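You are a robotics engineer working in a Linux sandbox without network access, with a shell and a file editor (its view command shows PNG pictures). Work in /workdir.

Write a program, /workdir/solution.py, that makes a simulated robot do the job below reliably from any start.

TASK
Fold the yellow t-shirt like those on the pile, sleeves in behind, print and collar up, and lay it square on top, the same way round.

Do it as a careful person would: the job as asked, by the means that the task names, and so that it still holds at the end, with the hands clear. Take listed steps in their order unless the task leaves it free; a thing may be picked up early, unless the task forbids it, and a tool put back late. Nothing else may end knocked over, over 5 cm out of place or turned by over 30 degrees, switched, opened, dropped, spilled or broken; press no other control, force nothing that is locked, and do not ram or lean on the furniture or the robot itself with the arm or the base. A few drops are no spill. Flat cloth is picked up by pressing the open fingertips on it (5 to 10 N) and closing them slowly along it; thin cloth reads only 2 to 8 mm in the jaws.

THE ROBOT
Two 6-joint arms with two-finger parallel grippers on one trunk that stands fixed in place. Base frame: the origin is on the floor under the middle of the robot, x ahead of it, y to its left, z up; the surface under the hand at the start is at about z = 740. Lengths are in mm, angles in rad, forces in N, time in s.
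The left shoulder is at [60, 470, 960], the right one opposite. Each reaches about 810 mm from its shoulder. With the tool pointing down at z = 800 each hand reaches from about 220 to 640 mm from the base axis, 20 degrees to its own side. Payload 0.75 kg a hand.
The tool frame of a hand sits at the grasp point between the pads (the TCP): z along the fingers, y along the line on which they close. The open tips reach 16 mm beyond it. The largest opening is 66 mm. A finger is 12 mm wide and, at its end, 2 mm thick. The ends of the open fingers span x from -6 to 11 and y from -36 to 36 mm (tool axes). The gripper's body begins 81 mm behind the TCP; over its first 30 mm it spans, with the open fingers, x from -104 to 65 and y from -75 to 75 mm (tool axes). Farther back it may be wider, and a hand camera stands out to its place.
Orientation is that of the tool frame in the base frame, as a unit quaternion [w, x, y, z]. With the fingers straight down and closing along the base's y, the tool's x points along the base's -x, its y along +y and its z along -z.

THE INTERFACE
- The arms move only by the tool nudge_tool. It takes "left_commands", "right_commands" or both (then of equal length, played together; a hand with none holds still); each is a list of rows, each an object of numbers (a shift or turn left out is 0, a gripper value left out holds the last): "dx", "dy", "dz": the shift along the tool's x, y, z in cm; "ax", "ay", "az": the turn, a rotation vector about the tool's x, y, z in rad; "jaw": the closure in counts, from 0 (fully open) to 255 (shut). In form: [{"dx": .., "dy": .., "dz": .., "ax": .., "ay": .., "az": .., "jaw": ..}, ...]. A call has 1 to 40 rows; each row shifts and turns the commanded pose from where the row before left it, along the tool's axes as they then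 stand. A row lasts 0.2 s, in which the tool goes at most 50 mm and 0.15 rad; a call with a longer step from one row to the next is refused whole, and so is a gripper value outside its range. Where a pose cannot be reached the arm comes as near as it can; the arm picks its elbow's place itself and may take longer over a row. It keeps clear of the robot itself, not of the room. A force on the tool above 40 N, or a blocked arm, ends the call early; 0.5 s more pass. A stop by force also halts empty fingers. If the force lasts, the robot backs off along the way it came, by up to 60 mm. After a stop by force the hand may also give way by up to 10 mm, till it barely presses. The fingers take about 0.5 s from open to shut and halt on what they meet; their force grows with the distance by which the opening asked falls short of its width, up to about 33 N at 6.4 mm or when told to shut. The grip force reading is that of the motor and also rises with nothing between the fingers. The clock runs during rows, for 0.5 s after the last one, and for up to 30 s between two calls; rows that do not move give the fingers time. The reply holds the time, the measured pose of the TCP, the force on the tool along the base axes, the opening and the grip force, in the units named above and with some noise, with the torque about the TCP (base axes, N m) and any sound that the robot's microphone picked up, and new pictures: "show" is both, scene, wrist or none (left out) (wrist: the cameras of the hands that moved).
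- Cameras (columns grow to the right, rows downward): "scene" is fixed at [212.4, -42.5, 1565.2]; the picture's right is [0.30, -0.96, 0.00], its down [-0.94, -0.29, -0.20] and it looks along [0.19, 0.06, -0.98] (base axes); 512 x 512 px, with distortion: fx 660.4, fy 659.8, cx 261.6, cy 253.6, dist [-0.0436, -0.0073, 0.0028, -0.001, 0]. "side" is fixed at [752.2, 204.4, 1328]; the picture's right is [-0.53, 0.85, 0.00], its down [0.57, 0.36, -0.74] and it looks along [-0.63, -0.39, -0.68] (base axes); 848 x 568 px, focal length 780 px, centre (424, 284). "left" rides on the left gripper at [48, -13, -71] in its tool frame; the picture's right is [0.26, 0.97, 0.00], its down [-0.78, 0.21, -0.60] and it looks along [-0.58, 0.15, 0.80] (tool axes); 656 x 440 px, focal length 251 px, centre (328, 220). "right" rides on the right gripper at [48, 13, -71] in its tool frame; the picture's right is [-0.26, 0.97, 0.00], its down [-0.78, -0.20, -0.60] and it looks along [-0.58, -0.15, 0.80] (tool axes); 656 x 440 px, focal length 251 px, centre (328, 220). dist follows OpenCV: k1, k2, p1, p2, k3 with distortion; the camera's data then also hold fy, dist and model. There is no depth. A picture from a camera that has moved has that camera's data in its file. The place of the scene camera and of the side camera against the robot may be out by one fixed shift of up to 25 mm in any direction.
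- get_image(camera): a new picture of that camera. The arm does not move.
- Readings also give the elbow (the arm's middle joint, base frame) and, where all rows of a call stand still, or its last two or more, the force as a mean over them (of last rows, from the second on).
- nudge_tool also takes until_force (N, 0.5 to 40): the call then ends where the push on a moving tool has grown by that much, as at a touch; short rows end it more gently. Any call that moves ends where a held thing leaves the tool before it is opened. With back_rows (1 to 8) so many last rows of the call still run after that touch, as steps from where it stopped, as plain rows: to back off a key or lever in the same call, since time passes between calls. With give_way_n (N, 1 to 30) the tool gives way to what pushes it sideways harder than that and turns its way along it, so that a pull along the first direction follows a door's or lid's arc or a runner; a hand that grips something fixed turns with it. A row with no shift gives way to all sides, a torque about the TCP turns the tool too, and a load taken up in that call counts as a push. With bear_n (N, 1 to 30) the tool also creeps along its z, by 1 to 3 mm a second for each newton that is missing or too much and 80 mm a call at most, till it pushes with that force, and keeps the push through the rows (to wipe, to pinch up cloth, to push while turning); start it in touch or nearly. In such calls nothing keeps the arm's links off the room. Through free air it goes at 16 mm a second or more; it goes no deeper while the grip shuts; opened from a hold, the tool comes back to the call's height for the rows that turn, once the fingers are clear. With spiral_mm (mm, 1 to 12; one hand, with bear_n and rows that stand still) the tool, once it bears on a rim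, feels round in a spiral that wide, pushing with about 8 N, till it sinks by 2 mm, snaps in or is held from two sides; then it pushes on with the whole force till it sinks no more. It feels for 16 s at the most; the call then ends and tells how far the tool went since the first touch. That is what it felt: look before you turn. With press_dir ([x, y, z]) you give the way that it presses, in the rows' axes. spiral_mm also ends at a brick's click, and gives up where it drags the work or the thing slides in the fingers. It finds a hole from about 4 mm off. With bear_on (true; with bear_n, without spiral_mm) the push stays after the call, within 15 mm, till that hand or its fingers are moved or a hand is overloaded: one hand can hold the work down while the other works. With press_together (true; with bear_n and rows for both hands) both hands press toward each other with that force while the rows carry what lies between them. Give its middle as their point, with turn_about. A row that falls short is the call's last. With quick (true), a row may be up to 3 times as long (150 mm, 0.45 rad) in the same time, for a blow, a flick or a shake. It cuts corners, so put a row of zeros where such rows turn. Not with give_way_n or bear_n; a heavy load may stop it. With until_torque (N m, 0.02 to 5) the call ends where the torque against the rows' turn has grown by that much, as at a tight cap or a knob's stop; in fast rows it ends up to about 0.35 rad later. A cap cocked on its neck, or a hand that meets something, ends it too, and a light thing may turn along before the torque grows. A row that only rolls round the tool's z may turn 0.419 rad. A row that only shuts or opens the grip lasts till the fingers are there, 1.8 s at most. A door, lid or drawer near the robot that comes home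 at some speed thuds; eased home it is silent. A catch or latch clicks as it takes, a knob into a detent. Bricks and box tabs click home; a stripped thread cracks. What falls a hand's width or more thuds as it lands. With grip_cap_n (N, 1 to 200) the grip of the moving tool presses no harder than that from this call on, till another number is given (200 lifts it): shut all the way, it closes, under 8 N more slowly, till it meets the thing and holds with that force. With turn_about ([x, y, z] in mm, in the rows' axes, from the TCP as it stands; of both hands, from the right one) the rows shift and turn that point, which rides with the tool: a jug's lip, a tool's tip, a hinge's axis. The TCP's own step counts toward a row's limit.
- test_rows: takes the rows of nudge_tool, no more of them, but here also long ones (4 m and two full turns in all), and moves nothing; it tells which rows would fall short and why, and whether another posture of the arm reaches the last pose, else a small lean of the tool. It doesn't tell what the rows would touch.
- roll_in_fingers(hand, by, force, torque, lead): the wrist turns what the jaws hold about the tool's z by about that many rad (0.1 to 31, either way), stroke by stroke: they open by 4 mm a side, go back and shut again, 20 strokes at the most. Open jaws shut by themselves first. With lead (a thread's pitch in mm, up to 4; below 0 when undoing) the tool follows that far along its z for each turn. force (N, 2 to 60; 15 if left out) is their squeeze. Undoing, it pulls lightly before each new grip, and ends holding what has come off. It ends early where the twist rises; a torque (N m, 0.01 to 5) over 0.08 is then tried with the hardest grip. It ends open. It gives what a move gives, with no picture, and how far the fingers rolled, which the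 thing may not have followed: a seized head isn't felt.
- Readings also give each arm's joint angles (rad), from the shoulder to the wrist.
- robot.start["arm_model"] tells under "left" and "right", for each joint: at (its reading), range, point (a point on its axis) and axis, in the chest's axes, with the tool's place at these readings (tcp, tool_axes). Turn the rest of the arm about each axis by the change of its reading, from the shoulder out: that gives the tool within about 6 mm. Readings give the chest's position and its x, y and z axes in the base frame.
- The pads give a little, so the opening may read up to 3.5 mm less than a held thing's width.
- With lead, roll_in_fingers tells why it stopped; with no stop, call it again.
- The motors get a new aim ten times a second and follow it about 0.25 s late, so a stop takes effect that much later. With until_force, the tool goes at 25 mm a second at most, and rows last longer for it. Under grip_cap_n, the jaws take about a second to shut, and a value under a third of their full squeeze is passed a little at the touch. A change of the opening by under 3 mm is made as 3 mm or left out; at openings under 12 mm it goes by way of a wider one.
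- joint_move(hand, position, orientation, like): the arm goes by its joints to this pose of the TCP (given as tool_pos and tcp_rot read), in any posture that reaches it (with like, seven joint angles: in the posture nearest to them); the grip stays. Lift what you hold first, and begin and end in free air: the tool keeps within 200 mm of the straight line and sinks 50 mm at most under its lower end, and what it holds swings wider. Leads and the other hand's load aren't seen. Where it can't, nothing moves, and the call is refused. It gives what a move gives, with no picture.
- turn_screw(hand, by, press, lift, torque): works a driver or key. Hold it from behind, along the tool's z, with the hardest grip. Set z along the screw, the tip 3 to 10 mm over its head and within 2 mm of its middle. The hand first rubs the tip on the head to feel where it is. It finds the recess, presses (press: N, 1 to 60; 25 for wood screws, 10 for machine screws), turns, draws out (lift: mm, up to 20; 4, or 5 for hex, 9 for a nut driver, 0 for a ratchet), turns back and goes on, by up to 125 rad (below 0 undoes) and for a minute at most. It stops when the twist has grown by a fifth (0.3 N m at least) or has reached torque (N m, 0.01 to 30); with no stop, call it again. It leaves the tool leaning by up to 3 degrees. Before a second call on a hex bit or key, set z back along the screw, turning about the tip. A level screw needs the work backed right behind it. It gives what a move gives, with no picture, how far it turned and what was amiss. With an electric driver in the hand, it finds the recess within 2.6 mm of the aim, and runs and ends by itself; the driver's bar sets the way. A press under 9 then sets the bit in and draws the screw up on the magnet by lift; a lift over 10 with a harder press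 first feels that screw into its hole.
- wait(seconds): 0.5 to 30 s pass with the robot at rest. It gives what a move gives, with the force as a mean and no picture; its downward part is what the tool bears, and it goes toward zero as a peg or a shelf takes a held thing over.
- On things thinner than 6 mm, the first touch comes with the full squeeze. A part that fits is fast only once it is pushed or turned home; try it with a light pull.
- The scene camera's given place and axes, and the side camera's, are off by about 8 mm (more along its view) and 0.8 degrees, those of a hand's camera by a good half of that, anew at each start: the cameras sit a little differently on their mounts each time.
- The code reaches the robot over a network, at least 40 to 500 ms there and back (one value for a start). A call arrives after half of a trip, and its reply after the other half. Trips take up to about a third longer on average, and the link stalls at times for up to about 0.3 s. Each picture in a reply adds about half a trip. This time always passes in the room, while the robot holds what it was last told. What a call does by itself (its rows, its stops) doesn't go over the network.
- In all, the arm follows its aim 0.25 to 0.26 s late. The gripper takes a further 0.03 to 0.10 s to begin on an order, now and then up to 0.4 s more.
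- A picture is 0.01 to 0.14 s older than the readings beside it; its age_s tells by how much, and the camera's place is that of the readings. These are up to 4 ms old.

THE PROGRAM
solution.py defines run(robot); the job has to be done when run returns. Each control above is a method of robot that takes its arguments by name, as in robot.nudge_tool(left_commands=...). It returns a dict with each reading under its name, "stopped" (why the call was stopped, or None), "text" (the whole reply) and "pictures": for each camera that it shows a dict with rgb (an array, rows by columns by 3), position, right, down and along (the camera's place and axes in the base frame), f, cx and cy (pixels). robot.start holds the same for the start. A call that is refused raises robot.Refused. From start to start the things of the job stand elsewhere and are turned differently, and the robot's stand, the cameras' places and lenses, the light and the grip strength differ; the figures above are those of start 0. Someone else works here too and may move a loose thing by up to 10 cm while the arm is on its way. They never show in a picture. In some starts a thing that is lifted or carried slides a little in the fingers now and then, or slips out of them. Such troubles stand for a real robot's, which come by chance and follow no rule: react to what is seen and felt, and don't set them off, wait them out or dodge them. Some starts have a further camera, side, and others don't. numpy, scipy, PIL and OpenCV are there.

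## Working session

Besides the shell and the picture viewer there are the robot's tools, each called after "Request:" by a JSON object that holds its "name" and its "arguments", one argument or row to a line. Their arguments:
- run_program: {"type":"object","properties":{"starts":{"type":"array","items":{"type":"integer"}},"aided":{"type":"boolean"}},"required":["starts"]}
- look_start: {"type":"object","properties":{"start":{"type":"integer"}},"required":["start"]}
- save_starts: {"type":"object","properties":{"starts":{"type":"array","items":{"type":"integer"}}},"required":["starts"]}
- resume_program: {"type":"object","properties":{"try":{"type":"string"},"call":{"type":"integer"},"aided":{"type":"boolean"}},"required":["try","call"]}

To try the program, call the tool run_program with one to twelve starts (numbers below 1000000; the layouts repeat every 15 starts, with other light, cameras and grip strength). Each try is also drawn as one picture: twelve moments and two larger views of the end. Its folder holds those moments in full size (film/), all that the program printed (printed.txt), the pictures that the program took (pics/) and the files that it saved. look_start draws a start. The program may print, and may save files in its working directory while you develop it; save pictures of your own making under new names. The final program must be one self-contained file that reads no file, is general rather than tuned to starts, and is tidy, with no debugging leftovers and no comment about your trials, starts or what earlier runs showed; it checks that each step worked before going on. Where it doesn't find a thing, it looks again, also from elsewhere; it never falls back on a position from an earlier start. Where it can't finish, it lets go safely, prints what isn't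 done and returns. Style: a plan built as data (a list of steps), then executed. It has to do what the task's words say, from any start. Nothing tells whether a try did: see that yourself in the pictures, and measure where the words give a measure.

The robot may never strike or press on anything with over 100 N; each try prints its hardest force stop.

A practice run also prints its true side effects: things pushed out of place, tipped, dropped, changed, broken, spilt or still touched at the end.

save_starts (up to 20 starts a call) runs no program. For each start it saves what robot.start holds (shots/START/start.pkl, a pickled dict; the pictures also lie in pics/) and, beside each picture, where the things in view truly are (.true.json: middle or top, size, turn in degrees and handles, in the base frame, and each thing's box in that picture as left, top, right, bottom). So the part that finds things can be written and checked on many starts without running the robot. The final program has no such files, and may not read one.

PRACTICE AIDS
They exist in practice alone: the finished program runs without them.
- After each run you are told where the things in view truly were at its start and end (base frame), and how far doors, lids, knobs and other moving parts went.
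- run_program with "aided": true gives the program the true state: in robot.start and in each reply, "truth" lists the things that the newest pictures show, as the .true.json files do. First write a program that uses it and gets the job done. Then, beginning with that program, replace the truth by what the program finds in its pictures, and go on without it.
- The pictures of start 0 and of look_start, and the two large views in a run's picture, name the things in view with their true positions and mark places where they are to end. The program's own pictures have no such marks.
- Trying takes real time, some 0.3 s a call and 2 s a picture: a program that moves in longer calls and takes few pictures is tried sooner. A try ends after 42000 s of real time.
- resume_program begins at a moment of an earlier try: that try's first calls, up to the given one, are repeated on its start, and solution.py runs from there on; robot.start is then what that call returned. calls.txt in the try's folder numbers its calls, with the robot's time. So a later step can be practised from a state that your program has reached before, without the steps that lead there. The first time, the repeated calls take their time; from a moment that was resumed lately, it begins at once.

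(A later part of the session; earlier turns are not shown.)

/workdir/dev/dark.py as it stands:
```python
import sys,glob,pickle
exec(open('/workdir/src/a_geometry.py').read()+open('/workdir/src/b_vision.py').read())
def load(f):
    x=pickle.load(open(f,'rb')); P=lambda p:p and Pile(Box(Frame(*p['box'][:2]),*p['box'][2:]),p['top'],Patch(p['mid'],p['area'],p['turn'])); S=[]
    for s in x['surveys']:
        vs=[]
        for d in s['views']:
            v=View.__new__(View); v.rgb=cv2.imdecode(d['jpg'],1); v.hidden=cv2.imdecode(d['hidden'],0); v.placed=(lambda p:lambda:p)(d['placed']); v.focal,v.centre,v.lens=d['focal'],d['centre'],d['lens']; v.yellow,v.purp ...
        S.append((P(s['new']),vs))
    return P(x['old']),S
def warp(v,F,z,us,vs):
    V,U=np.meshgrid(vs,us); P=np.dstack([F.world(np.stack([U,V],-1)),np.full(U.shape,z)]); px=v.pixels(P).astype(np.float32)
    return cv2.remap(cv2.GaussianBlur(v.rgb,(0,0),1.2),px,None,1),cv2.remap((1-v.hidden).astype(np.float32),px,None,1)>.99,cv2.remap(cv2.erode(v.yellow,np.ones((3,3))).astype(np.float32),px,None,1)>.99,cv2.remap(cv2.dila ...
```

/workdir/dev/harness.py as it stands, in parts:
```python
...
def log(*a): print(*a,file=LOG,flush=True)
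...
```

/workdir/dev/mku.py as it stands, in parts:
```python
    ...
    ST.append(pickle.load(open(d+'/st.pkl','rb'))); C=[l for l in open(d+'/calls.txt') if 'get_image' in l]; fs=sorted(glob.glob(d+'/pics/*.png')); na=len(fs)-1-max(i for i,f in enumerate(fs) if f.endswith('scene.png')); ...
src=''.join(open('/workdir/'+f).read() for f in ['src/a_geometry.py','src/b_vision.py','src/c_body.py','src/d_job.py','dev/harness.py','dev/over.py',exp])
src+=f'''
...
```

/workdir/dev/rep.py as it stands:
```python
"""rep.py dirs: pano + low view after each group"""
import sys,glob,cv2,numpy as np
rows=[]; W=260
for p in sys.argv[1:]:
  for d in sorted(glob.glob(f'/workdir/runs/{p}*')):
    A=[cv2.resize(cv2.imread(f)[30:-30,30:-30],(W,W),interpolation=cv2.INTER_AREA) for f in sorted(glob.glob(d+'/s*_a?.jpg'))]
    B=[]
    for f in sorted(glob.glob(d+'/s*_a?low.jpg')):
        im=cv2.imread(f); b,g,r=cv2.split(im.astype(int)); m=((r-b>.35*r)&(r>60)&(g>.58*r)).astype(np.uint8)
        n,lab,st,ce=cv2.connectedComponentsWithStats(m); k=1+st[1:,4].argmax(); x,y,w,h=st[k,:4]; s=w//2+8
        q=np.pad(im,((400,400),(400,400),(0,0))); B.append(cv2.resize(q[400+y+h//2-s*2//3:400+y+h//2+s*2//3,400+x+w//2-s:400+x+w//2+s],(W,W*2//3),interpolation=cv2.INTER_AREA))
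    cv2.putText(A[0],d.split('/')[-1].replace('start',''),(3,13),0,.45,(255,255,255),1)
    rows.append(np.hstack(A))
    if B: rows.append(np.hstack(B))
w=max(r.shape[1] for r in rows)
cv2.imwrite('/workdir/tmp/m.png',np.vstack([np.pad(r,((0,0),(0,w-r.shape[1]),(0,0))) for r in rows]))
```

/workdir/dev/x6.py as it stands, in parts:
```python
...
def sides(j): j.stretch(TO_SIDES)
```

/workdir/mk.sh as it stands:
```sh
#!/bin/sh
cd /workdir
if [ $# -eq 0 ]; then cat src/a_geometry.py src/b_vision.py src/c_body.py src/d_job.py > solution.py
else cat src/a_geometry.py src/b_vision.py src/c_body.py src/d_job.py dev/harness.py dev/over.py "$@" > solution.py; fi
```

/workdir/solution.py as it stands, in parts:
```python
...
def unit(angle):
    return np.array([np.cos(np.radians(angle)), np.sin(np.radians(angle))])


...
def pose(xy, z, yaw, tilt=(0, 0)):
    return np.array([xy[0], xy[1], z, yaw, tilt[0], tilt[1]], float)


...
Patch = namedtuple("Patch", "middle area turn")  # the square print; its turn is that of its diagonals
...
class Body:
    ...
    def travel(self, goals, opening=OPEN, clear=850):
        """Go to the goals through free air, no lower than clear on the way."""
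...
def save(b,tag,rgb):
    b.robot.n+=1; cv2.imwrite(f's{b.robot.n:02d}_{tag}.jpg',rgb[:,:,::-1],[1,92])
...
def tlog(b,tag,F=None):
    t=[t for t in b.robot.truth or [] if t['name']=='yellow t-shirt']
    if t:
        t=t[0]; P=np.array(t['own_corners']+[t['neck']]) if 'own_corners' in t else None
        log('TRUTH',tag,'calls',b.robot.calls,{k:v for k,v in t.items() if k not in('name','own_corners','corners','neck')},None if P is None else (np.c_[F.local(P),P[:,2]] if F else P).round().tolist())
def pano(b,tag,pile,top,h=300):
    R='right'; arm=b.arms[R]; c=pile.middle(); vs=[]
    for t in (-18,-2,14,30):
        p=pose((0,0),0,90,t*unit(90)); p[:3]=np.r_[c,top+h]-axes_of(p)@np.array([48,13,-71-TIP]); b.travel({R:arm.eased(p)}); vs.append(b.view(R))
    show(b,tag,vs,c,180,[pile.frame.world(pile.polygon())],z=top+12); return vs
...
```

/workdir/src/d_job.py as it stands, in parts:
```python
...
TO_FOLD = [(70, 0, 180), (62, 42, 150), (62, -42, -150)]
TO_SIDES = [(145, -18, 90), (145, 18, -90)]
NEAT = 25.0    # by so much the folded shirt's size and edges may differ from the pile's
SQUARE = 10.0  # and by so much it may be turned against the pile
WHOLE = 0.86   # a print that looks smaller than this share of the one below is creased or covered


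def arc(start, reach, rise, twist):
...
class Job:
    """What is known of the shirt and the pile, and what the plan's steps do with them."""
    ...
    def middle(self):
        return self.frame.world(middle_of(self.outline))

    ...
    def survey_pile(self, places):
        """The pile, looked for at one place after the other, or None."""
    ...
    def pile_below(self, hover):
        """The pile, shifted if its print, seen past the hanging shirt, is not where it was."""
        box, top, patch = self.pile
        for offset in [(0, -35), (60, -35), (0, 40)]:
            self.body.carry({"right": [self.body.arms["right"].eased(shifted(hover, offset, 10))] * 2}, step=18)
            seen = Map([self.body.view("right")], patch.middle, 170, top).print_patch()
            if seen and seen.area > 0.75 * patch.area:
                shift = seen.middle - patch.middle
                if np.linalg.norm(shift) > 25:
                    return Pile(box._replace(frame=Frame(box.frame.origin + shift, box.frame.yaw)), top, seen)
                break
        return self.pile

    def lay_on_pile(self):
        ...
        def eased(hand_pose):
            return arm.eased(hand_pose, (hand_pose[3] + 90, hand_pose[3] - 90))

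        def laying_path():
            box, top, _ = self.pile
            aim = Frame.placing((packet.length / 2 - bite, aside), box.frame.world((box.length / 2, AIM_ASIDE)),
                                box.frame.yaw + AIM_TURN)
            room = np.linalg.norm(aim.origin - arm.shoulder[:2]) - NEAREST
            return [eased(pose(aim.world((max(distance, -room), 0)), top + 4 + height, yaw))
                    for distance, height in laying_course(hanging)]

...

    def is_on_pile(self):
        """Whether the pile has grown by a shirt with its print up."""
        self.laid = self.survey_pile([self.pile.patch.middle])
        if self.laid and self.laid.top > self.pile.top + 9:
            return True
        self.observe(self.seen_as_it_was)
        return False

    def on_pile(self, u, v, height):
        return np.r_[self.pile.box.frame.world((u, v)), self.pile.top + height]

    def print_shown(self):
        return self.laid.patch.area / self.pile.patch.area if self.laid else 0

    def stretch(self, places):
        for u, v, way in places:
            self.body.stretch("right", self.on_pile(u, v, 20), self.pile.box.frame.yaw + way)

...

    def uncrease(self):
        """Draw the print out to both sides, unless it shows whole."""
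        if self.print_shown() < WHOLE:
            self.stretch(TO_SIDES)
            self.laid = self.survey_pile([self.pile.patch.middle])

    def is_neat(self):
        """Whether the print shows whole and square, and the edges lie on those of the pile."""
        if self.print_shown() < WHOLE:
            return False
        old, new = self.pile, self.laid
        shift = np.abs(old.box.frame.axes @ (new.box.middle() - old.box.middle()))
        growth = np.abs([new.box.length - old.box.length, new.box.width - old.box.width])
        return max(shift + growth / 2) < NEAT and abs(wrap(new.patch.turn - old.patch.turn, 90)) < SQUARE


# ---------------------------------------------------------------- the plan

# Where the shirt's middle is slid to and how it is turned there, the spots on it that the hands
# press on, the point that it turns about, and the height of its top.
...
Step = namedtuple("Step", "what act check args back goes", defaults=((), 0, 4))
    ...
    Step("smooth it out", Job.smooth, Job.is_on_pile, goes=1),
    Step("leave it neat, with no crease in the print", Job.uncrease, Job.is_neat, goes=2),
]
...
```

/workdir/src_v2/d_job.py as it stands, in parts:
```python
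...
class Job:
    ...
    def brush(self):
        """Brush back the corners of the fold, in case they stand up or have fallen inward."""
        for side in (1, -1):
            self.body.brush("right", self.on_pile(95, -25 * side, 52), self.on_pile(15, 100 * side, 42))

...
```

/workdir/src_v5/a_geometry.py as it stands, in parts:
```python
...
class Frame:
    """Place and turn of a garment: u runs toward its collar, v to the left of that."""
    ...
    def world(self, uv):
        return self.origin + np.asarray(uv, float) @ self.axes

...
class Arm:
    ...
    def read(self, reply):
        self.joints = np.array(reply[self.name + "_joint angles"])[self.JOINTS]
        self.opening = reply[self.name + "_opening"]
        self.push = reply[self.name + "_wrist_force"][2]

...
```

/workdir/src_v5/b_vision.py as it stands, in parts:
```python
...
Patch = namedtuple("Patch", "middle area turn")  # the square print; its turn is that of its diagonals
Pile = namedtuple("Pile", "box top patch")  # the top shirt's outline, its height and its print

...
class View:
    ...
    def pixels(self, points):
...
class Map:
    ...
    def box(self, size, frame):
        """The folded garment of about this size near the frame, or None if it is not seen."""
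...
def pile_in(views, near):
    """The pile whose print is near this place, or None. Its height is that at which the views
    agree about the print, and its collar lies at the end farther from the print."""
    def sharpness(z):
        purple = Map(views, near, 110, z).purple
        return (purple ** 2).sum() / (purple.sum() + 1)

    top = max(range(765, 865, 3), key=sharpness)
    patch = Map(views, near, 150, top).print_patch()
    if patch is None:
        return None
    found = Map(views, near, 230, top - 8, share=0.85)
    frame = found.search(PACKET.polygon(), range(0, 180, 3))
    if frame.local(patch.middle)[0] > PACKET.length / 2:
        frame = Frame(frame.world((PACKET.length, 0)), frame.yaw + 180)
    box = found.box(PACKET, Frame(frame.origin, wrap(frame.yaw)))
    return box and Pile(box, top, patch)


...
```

```bash
cd /workdir && python3 - <<'EOF'
import re
p='src/b_vision.py'; s=open(p).read()
s=s.replace('''Pile = namedtuple("Pile", "box top patch")  # the top shirt's outline, its height and its print''',
'''Pile = namedtuple("Pile", "box top patch views")  # the top shirt's outline, height and print, as seen in views''')
s=s.replace('''    return box and Pile(box, top, patch)
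''','''    return box and Pile(box, top, patch, views)


def roughness(pile, frame, side):
    """How sharply the shade changes on one side of a pile's top, in percent for each mm, in the two
    views that show it most. Smooth cloth changes slowly, and a ridge at once."""
    v, u = np.meshgrid(side * np.arange(4, 69, 2), np.arange(70, 157, 2))
    points = np.dstack([frame.world(np.dstack([u, v])), np.full(u.shape, pile.top)])
    slopes = []
    for view in pile.views:
        barred = view.hidden | cv2.dilate(view.purple, np.ones((11, 11), np.uint8))
        layers = np.dstack([cv2.GaussianBlur(view.rgb[..., 0], (0, 0), 1.2), 1 - barred]).astype(np.float32)
        red, plain = cv2.split(cv2.remap(layers, view.pixels(points).astype(np.float32), None, cv2.INTER_LINEAR))
        slope = 50 * np.hypot(*np.gradient(np.log(cv2.GaussianBlur(red, (0, 0), 1) + 5)))
        used = slope[3:-3, 3:-3][cv2.erode(plain, None)[3:-3, 3:-3] > 0.99]
        if len(used) > 200:
            slopes.append(np.percentile(used, 90))
    return np.mean(sorted(slopes)[-2:]) if slopes else 0.0
''')
open(p,'w').write(s)
p='src/d_job.py'; s=open(p).read()
s=s.replace('''WHOLE = 0.86   # a print that looks smaller than this share of the one below is creased or covered
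''','''WHOLE = 0.86   # a print that looks smaller than this share of the one below is creased or covered
SMOOTH = 2.4   # a side that is rougher than this has a ridge
''')
s=s.replace('''TO_SIDES = [(145, -18, 90), (145, 18, -90)]
''','''TO_SIDES = [(145, -18, 90), (145, 18, -90)]
# How a ridge is brushed outward: where along the shirt, and from and to which height over the pile.
OUTWARD = [(130, 46, 38), (105, 37, 29)]
''')
s=s.replace('''        box, top, patch = self.pile
        for offset''','''        box, top, patch, views = self.pile
        for offset''')
s=s.replace('''return Pile(box._replace(frame=Frame(box.frame.origin + shift, box.frame.yaw)), top, seen)''','''return Pile(box._replace(frame=Frame(box.frame.origin + shift, box.frame.yaw)), top, seen, views)''')
s=s.replace('''            box, top, _ = self.pile
''','''            box, top = self.pile.box, self.pile.top
''')
s=s.replace('''    def stretch(self, places):
''','''    def ridged_sides(self):
        return [side for side in (1, -1) if self.laid and roughness(self.laid, self.pile.box.frame, side) > SMOOTH]

    def stretch(self, places):
''')
s=s.replace('''    def uncrease(self):
        """Draw the print out to both sides, unless it shows whole."""
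        if self.print_shown() < WHOLE:
            self.stretch(TO_SIDES)
            self.laid = self.survey_pile([self.pile.patch.middle])

    def is_neat(self):
        """Whether the print shows whole and square, and the edges lie on those of the pile."""
        if self.print_shown() < WHOLE:
            return False
''','''    def uncrease(self):
        """Brush a ridge out over its side, and draw a creased print out to both sides."""
        ridged = self.ridged_sides()
        if ridged:
            for u, first, last in OUTWARD:
                for side in ridged:
                    self.body.brush("right", self.on_pile(u, 0, first), self.on_pile(u, 115 * side, last))
            self.stretch(TO_FOLD)
        elif self.print_shown() < WHOLE:
            self.stretch(TO_SIDES)
        else:
            return
        self.laid = self.survey_pile([self.pile.patch.middle])

    def is_neat(self):
        """Whether the top is smooth, the print shows whole and square, and the edges lie on those of the pile."""
        if self.ridged_sides() or self.print_shown() < WHOLE:
            return False
''')
s=s.replace('''Step("leave it neat, with no crease in the print", Job.uncrease, Job.is_neat, goes=2),''','''Step("leave it neat, with no ridge or crease", Job.uncrease, Job.is_neat, goes=3),''')
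open(p,'w').write(s)
EOF
grep -n "Pile(" dev/*.py | cut -c1-160; cat dev/over.py; sed -n 1,200p dev/harness.py
```

```text
dev/dark.py:4:    x=pickle.load(open(f,'rb')); P=lambda p:p and Pile(Box(Frame(*p['box'][:2]),*p['box'][2:]),p['top'],Patch(p['mid'],p['area'],p['turn'])); S=[]
dev/mkl.py:29:    j.pile=Pile(box(ST['pile']),ST['top'],Patch(*ST['patch'])); j.tag='end'; j.pviews=[]; j.laid=None
dev/mkres.py:22:    p=ST['pile']; j.pile=Pile(box(p),p[6],Patch(np.array(p[7:9]),p[9])); j.tag='end'; j.pviews=[]
dev/mks.py:19:    p=ST['pile']; j.pile=Pile(box(p),p[6],Patch(np.array(p[7:9]),p[9])); j.tag='neat'; j.pviews=[]
dev/mku.py:24:    p=ST['pile']; j.pile=Pile(box(p),p[6],Patch(np.array(p[7:9]),p[9],p[10])); j.tag='neat'; j.pviews=[]
dev/n1.py:18:        yield d.split('start')[-1]+' '+tag,vs,Pile(Box(Frame.placing((p[3]/2,0),p[:2],p[2]),*p[3:6]),p[6],Patch(np.array(p[7:9]),p[9]))
# ======== overlay: logs and pictures round the real job
_attempt=attempt; TAGS=dict(zip([s.what for s in PLAN],'cal pile turned foldA slid foldB back half pile2 end mid neat'.split())); V={}
def attempt(job,step):
    tag=TAGS[step.what]; job.tag=tag; b=job.body; log('STEP',tag)
    ok=None; job.creased=tag=='neat' and job.print_shown()<WHOLE
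    try: ok=_attempt(job,step)
    finally:
        if tag in('end','mid') and ok or tag=='neat' and (not ok or job.creased):
            pile,top=job.pile.box,job.pile.top; views=pano(b,tag,pile,top); dump(b,tag,job.pviews,box=(pile.frame.origin,pile.frame.yaw,*pile[1:]),top=top); tlog(b,tag,pile.frame); ptruth(b)
        if tag=='neat':
                pile,top=job.pile.box,job.pile.top
                if 'after' in globals(): after(job)
                b.travel({'right':b.arms['right'].eased(pose(pile.middle()+(30,235),top+60,-90,12*unit(-90)))},clear=900); save(b,'low',b.view('right').rgb[::-1,::-1])
    log('CHECK',tag,ok,job.frame and (job.middle().round(1),round(job.frame.yaw,1)),job.box and np.array(job.box[1:]))
    if tag in('end','mid','neat'): log('SHOWN',tag,round(job.print_shown(),2))
    if tag.startswith('pile'): log('pile',job.pile.box.middle(),round(job.pile.box.frame.yaw,1),np.array(job.pile.box[1:]),job.pile.top,job.pile.patch); ptruth(b)
    elif tag not in('cal','end','mid','neat'):
        show(b,tag,job.views,job.middle(),330 if not job.box else 260,[job.frame.world(job.outline)],m=job.map); tlog(b,tag,job.frame)
        if not ok or tag=='half': dump(b,tag+('' if ok else '_bad'),job.views,frame=(job.frame.origin,job.frame.yaw))
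    return ok
def ptruth(b): log('PILETRUTH',[(t['centre'],t.get('yaw')) for t in b.robot.truth or [] if t['name'].startswith('folded')])
def wrapm(cls,name,before=None,after=None):
    f=getattr(cls,name)
    def g(self,*a,**k):
        if before: before(self,*a,**k)
        r=f(self,*a,**k)
        if after: after(self,r,*a,**k)
        return r
    setattr(cls,name,g)
wrapm(Job,'mapped',lambda j,views:setattr(j,'views',views))
wrapm(Job,'aimed',None,lambda j,r,g,*a:log(j.tag,'local',r.edge-g.edge,round(r.inward-g.inward,1)))
wrapm(Map,'differs',None,lambda m,r,v:r and (log('DIFFERS',len(v)),print('differs',len(v))))
wrapm(Map,'fit',None,lambda m,r,*a:m.step>1 and log('  fit',round(r[1],2)))
wrapm(Map,'box',None,lambda m,r,*a:log('  box',r and np.array(r[1:])))
wrapm(Map,'print_patch',None,lambda m,r:log('  patch',r))
wrapm(Job,'lying_out',None,lambda j,r,f,s:log('  out',s,{h:f.local(p) for h,p in r.items()}))
JOB=[]
def _letgo(b,sw):
    j=JOB[0]
    if j.tag=='end': tlog(b,'F2',j.pile.box.frame)
wrapm(Body,'let_go',_letgo)
_pile_in=pile_in
def pile_in(views,near):
    JOB[0].pviews=views; r=_pile_in(views,near); log('  pile_in',r and (r.box.middle(),round(r.box.frame.yaw,1),r.top)); return r
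wrapm(Job,'__init__',None,lambda j,r,robot:JOB.append(j))
_run=run
def run(robot):
    k=layout(robot); V.update(VARIANTS.get(k,VARIANTS.get(17-k,{}))); log(k,V); setup(V); _run(Spy(robot))
_follow=Body.follow
def follow(b,ways,*a,**k):
    s=V.get('slip')
    if s and s[0]==JOB[0].tag and 'bear_n' not in k and s[1] in ways:
        del V['slip']; _follow(b,{h:w[:s[2]] for h,w in ways.items()},*a,**k); b.hold([s[1]],[25,25,25,0,0,0]); log('INJECTED'); raise Stopped('injected')
    _follow(b,ways,*a,**k)
Body.follow=follow
wrapm(Map,'filled',None,lambda m,r,*a:log('  filled',round(r,2)))
# ======== dev harness
import pickle, time, traceback
np.set_printoptions(precision=1,suppress=True,linewidth=220)
LOG=open('log.txt','w')
def log(*a): print(*a,file=LOG,flush=True)
LAYOUT={(450,47):0,(427,-38):1,(441,-34):2,(462,154):3,(470,106):4,(414,-38):5,(427,-68):6,(436,70):7,(439,106):8,(429,23):9,(447,139):10,(459,93):11,(437,91):12,(431,71):13,(462,153):14}
def layout(robot):
    c=np.array(robot.start['truth'][0]['centre'][:2]); return LAYOUT[min(LAYOUT,key=lambda k:np.linalg.norm(c-k))]
class Spy:
    def __init__(s,robot): s.r=robot; s.start=robot.start; s.Refused=robot.Refused; s.calls=0; s.truth=robot.start.get('truth'); s.last=robot.start; s.n=0
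    def __getattr__(s,k):
        def f(**kw):
            s.calls+=1; r=getattr(s.r,k)(**kw)
            if r.get('truth'): s.truth=r['truth']
            if k!='get_image': s.last=r
            return r
        return f
_play=Body.play
def play(self,paths,openings=None,**o):
    who=[f.name for f in traceback.extract_stack()[-5:-1] if f.name not in('<dictcomp>','run')]
    try: _play(self,paths,openings,**o)
    except Trouble as e: log('   !!',e); print('!!',who[-3:],str(e)[:90]); raise
    finally:
        l=self.robot.last
        if 'travel' not in who or max(np.abs(self.actual(h)-self.aim(h))[:3].max() for h in paths)>14 and who[-1]=='hold':
            log(f"#{self.robot.calls} t={l['time_s']:.0f} w={time.time()%10000:.0f}",'>'.join(who[-3:]),' | '.join(f"{h[0]} {self.actual(h)} e{(self.actual(h)-self.aim(h))[:3]} Fz{l[h+'_wrist_force'][2]} o{l[h+'_opening']}" for h in paths))
Body.play=play
def save(b,tag,rgb):
    b.robot.n+=1; cv2.imwrite(f's{b.robot.n:02d}_{tag}.jpg',rgb[:,:,::-1],[1,92])
def snap(b,tag,*cams):
    for c in cams:
        if c in b.mounts: save(b,tag+'_'+c,b.view(c).rgb)
def mosaic(views,centre,r,z=CLOTH,step=1.0):
    t=np.arange(r,-r,-step); Y,X=np.meshgrid(centre[1]+t,centre[0]+t); P=np.dstack([X,Y,np.full_like(X,z)]); best=np.zeros(X.shape); out=np.zeros(X.shape+(3,),np.uint8)
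    for v in views:
        px=v.pixels(P).astype(np.float32); ok=cv2.remap((1-v.hidden).astype(np.float32),px,None,1)>.99; d=v.placed()[0]-P
        w=ok*(d[...,2]/np.linalg.norm(d,axis=-1))*(2 if v.name=='scene' else 1); k=w>best; out[k]=cv2.remap(v.rgb,px,None,1)[k]; best=np.maximum(best,w)
    return out
def show(b,tag,views,centre,r=330,polys=(),z=CLOTH,m=None):
    im=mosaic(views,centre,r,z); f=lambda xy:np.round(np.c_[centre[1]+r-xy[:,1],centre[0]+r-xy[:,0]]).astype(np.int32)
    for p in polys: cv2.polylines(im,[f(np.array(p))],True,(0,255,255),1)
    if m is not None:
        for x,y in f(m.edge())[::2]: cv2.circle(im,(int(x),int(y)),0,(255,0,0),-1)
    save(b,tag,im)
def dump(b,tag,views,**extra):
    vs=[]
    for v in views:
        d=dict(v.__dict__); d['rgb']=cv2.imencode('.jpg',v.rgb,[1,95])[1]; d['hidden']=cv2.imencode('.png',v.hidden)[1]; d['arm']=None; del d['yellow'],d['purple']; vs.append(d)
    pickle.dump(dict(views=vs,arms={h:dict(a.__dict__) for h,a in b.arms.items()},mounts=b.mounts,calls=b.robot.calls,truth=b.robot.truth,**extra),open(tag+'.pkl','wb'))
def tlog(b,tag,F=None):
    t=[t for t in b.robot.truth or [] if t['name']=='yellow t-shirt']
    if t:
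        t=t[0]; P=np.array(t['own_corners']+[t['neck']]) if 'own_corners' in t else None
        log('TRUTH',tag,'calls',b.robot.calls,{k:v for k,v in t.items() if k not in('name','own_corners','corners','neck')},None if P is None else (np.c_[F.local(P),P[:,2]] if F else P).round().tolist())
def pano(b,tag,pile,top,h=300):
    R='right'; arm=b.arms[R]; c=pile.middle(); vs=[]
    for t in (-18,-2,14,30):
        p=pose((0,0),0,90,t*unit(90)); p[:3]=np.r_[c,top+h]-axes_of(p)@np.array([48,13,-71-TIP]); b.travel({R:arm.eased(p)}); vs.append(b.view(R))
    show(b,tag,vs,c,180,[pile.frame.world(pile.polygon())],z=top+12); return vs
```

```bash
cd /workdir && python3 - <<'EOF'
p='src/d_job.py'; s=open(p).read()
a=s.index('    def uncrease(self):'); b=s.index('    def is_neat(self):')
s=s[:a]+'''    def uncrease(self):
        """Draw the print out to both sides, unless it shows whole, and brush a ridge out over its side."""
        if self.print_shown() < WHOLE:
            self.stretch(TO_SIDES)
            self.look_at_laid()
        ridged = self.ridged_sides()
        if ridged:
            for u, first, last in OUTWARD:
                for side in ridged:
                    self.body.brush("right", self.on_pile(u, 0, first), self.on_pile(u, 115 * side, last))
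            self.stretch(TO_FOLD)
            self.look_at_laid()

'''+s[b:]
s=s.replace('''    def is_on_pile(self):
        """Whether the pile has grown by a shirt with its print up."""
        self.laid = self.survey_pile([self.pile.patch.middle])
''','''    def look_at_laid(self):
        self.laid = self.survey_pile([self.pile.patch.middle])

    def is_on_pile(self):
        """Whether the pile has grown by a shirt with its print up."""
        self.look_at_laid()
''')
s=s.replace("Job.is_neat, goes=3)","Job.is_neat, goes=2)")
open(p,'w').write(s)
import re
for f,a,b in (('dev/dark.py',"Patch(p['mid'],p['area'],p['turn']))","Patch(p['mid'],p['area'],p['turn']),None)"),('dev/mku.py',"p[9],p[10]))","p[9],p[10]),None)")):
    t=open(f).read(); assert a in t; open(f,'w').write(t.replace(a,b))
EOF
cat > dev/x8.py <<'EOF'
def go(j):
    box,top=j.pile.box,j.pile.top; b=j.body; log('top',top)
    def shot(tag):
        pano(b,tag,box,top); tlog(b,tag,box.frame)
        arm=b.arms['right']
        b.travel({'right':arm.eased(pose(box.middle()+(30,235),top+60,-90,12*unit(-90)))},clear=900); save(b,tag+'low',b.view('right').rgb[::-1,::-1])
    def say(): print('shown',round(j.print_shown(),2),'rough',[round(roughness(j.laid,box.frame,s),1) for s in (1,-1)],'neat',j.is_neat())
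    j.look_at_laid(); say(); shot('a0')
    for k in (1,2):
        j.uncrease(); say(); shot(f'a{k}')
        if j.is_neat(): break
    print([int(l.split("top_z': ")[1][:3]) for l in open('log.txt') if "top_z" in l])
EOF
python3 dev/mku.py '048_start541 048_start551' dev/x8.py && python3 -m py_compile solution.py
```

```text
048_start541 resume at 360 after lay 312
048_start551 resume at 323 after lay 275
```

Request:
{"name": "resume_program", "arguments": {
  "try": "runs/048_start541",
  "call": 360,
  "aided": true
}}

```text
start 541: the program ran to its end; ended at 657 s after 82 calls; force stops 0; side effects: none; picture: runs/055_start541/film.png
truly, at the start (base frame, mm): yellow t-shirt middle [427.0, -38.0, 742.0], its own corners (two of the hem, then the upper outer ends) [[200.0, -210.0, 742.0], [192.0, 123.0, 742.0], [536.0, 217.0, 743.0], [548.0, -288.0, 743.0]], the middle of its top edge [630.0, -33.0, 742.0], 100% lying open; folded yellow t-shirt middle [373.0, -454.0, 792.0], turned -113.0 degrees; folded yellow t-shirt middle [380.0, -459.0, 771.0], turned -112.0 degrees; folded yellow t-shirt middle [376.0, -449.0, 750.0], turned -114.0 degrees
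truly, at the end (base frame, mm): yellow t-shirt middle [372.0, -449.0, 816.0], its own corners (two of the hem, then the upper outer ends) [[477.0, -461.0, 809.0], [419.0, -523.0, 804.0], [409.0, -438.0, 816.0], [376.0, -499.0, 820.0]], the middle of its top edge [470.0, -499.0, 804.0], 28% lying open; folded yellow t-shirt middle [373.0, -454.0, 792.0], turned -113.0 degrees; folded yellow t-shirt middle [380.0, -459.0, 771.0], turned -112.0 degrees; folded yellow t-shirt middle [376.0, -449.0, 750.0], turned -114.0 degrees
shown 0.86 rough [np.float32(6.3), np.float32(0.6)] neat False
shown 0.99 rough [0.0, np.float32(0.7)] neat True
[861, 841]
```

Request:
{"name": "resume_program", "arguments": {
  "try": "runs/048_start551",
  "call": 323,
  "aided": true
}}

```text
start 551: the program ran to its end; ended at 590 s after 82 calls; force stops 0; side effects: none; picture: runs/056_start551/film.png
truly, at the start (base frame, mm): yellow t-shirt middle [459.0, 93.0, 742.0], its own corners (two of the hem, then the upper outer ends) [[229.0, -75.0, 742.0], [227.0, 258.0, 742.0], [572.0, 346.0, 743.0], [576.0, -159.0, 743.0]], the middle of its top edge [662.0, 94.0, 742.0], 100% lying open; folded yellow t-shirt middle [421.0, -396.0, 792.0], turned -105.0 degrees; folded yellow t-shirt middle [430.0, -405.0, 771.0], turned -103.0 degrees; folded yellow t-shirt middle [425.0, -396.0, 750.0], turned -106.0 degrees
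truly, at the end (base frame, mm): yellow t-shirt middle [407.0, -392.0, 815.0], its own corners (two of the hem, then the upper outer ends) [[530.0, -386.0, 805.0], [459.0, -476.0, 807.0], [454.0, -372.0, 824.0], [412.0, -443.0, 821.0]], the middle of its top edge [502.0, -434.0, 808.0], 27% lying open; folded yellow t-shirt middle [421.0, -396.0, 792.0], turned -105.0 degrees; folded yellow t-shirt middle [430.0, -405.0, 771.0], turned -103.0 degrees; folded yellow t-shirt middle [425.0, -396.0, 750.0], turned -106.0 degrees
shown 0.91 rough [np.float32(3.5), np.float32(1.8)] neat False
shown 0.96 rough [np.float32(0.7), np.float32(1.9)] neat True
[853, 838]
```

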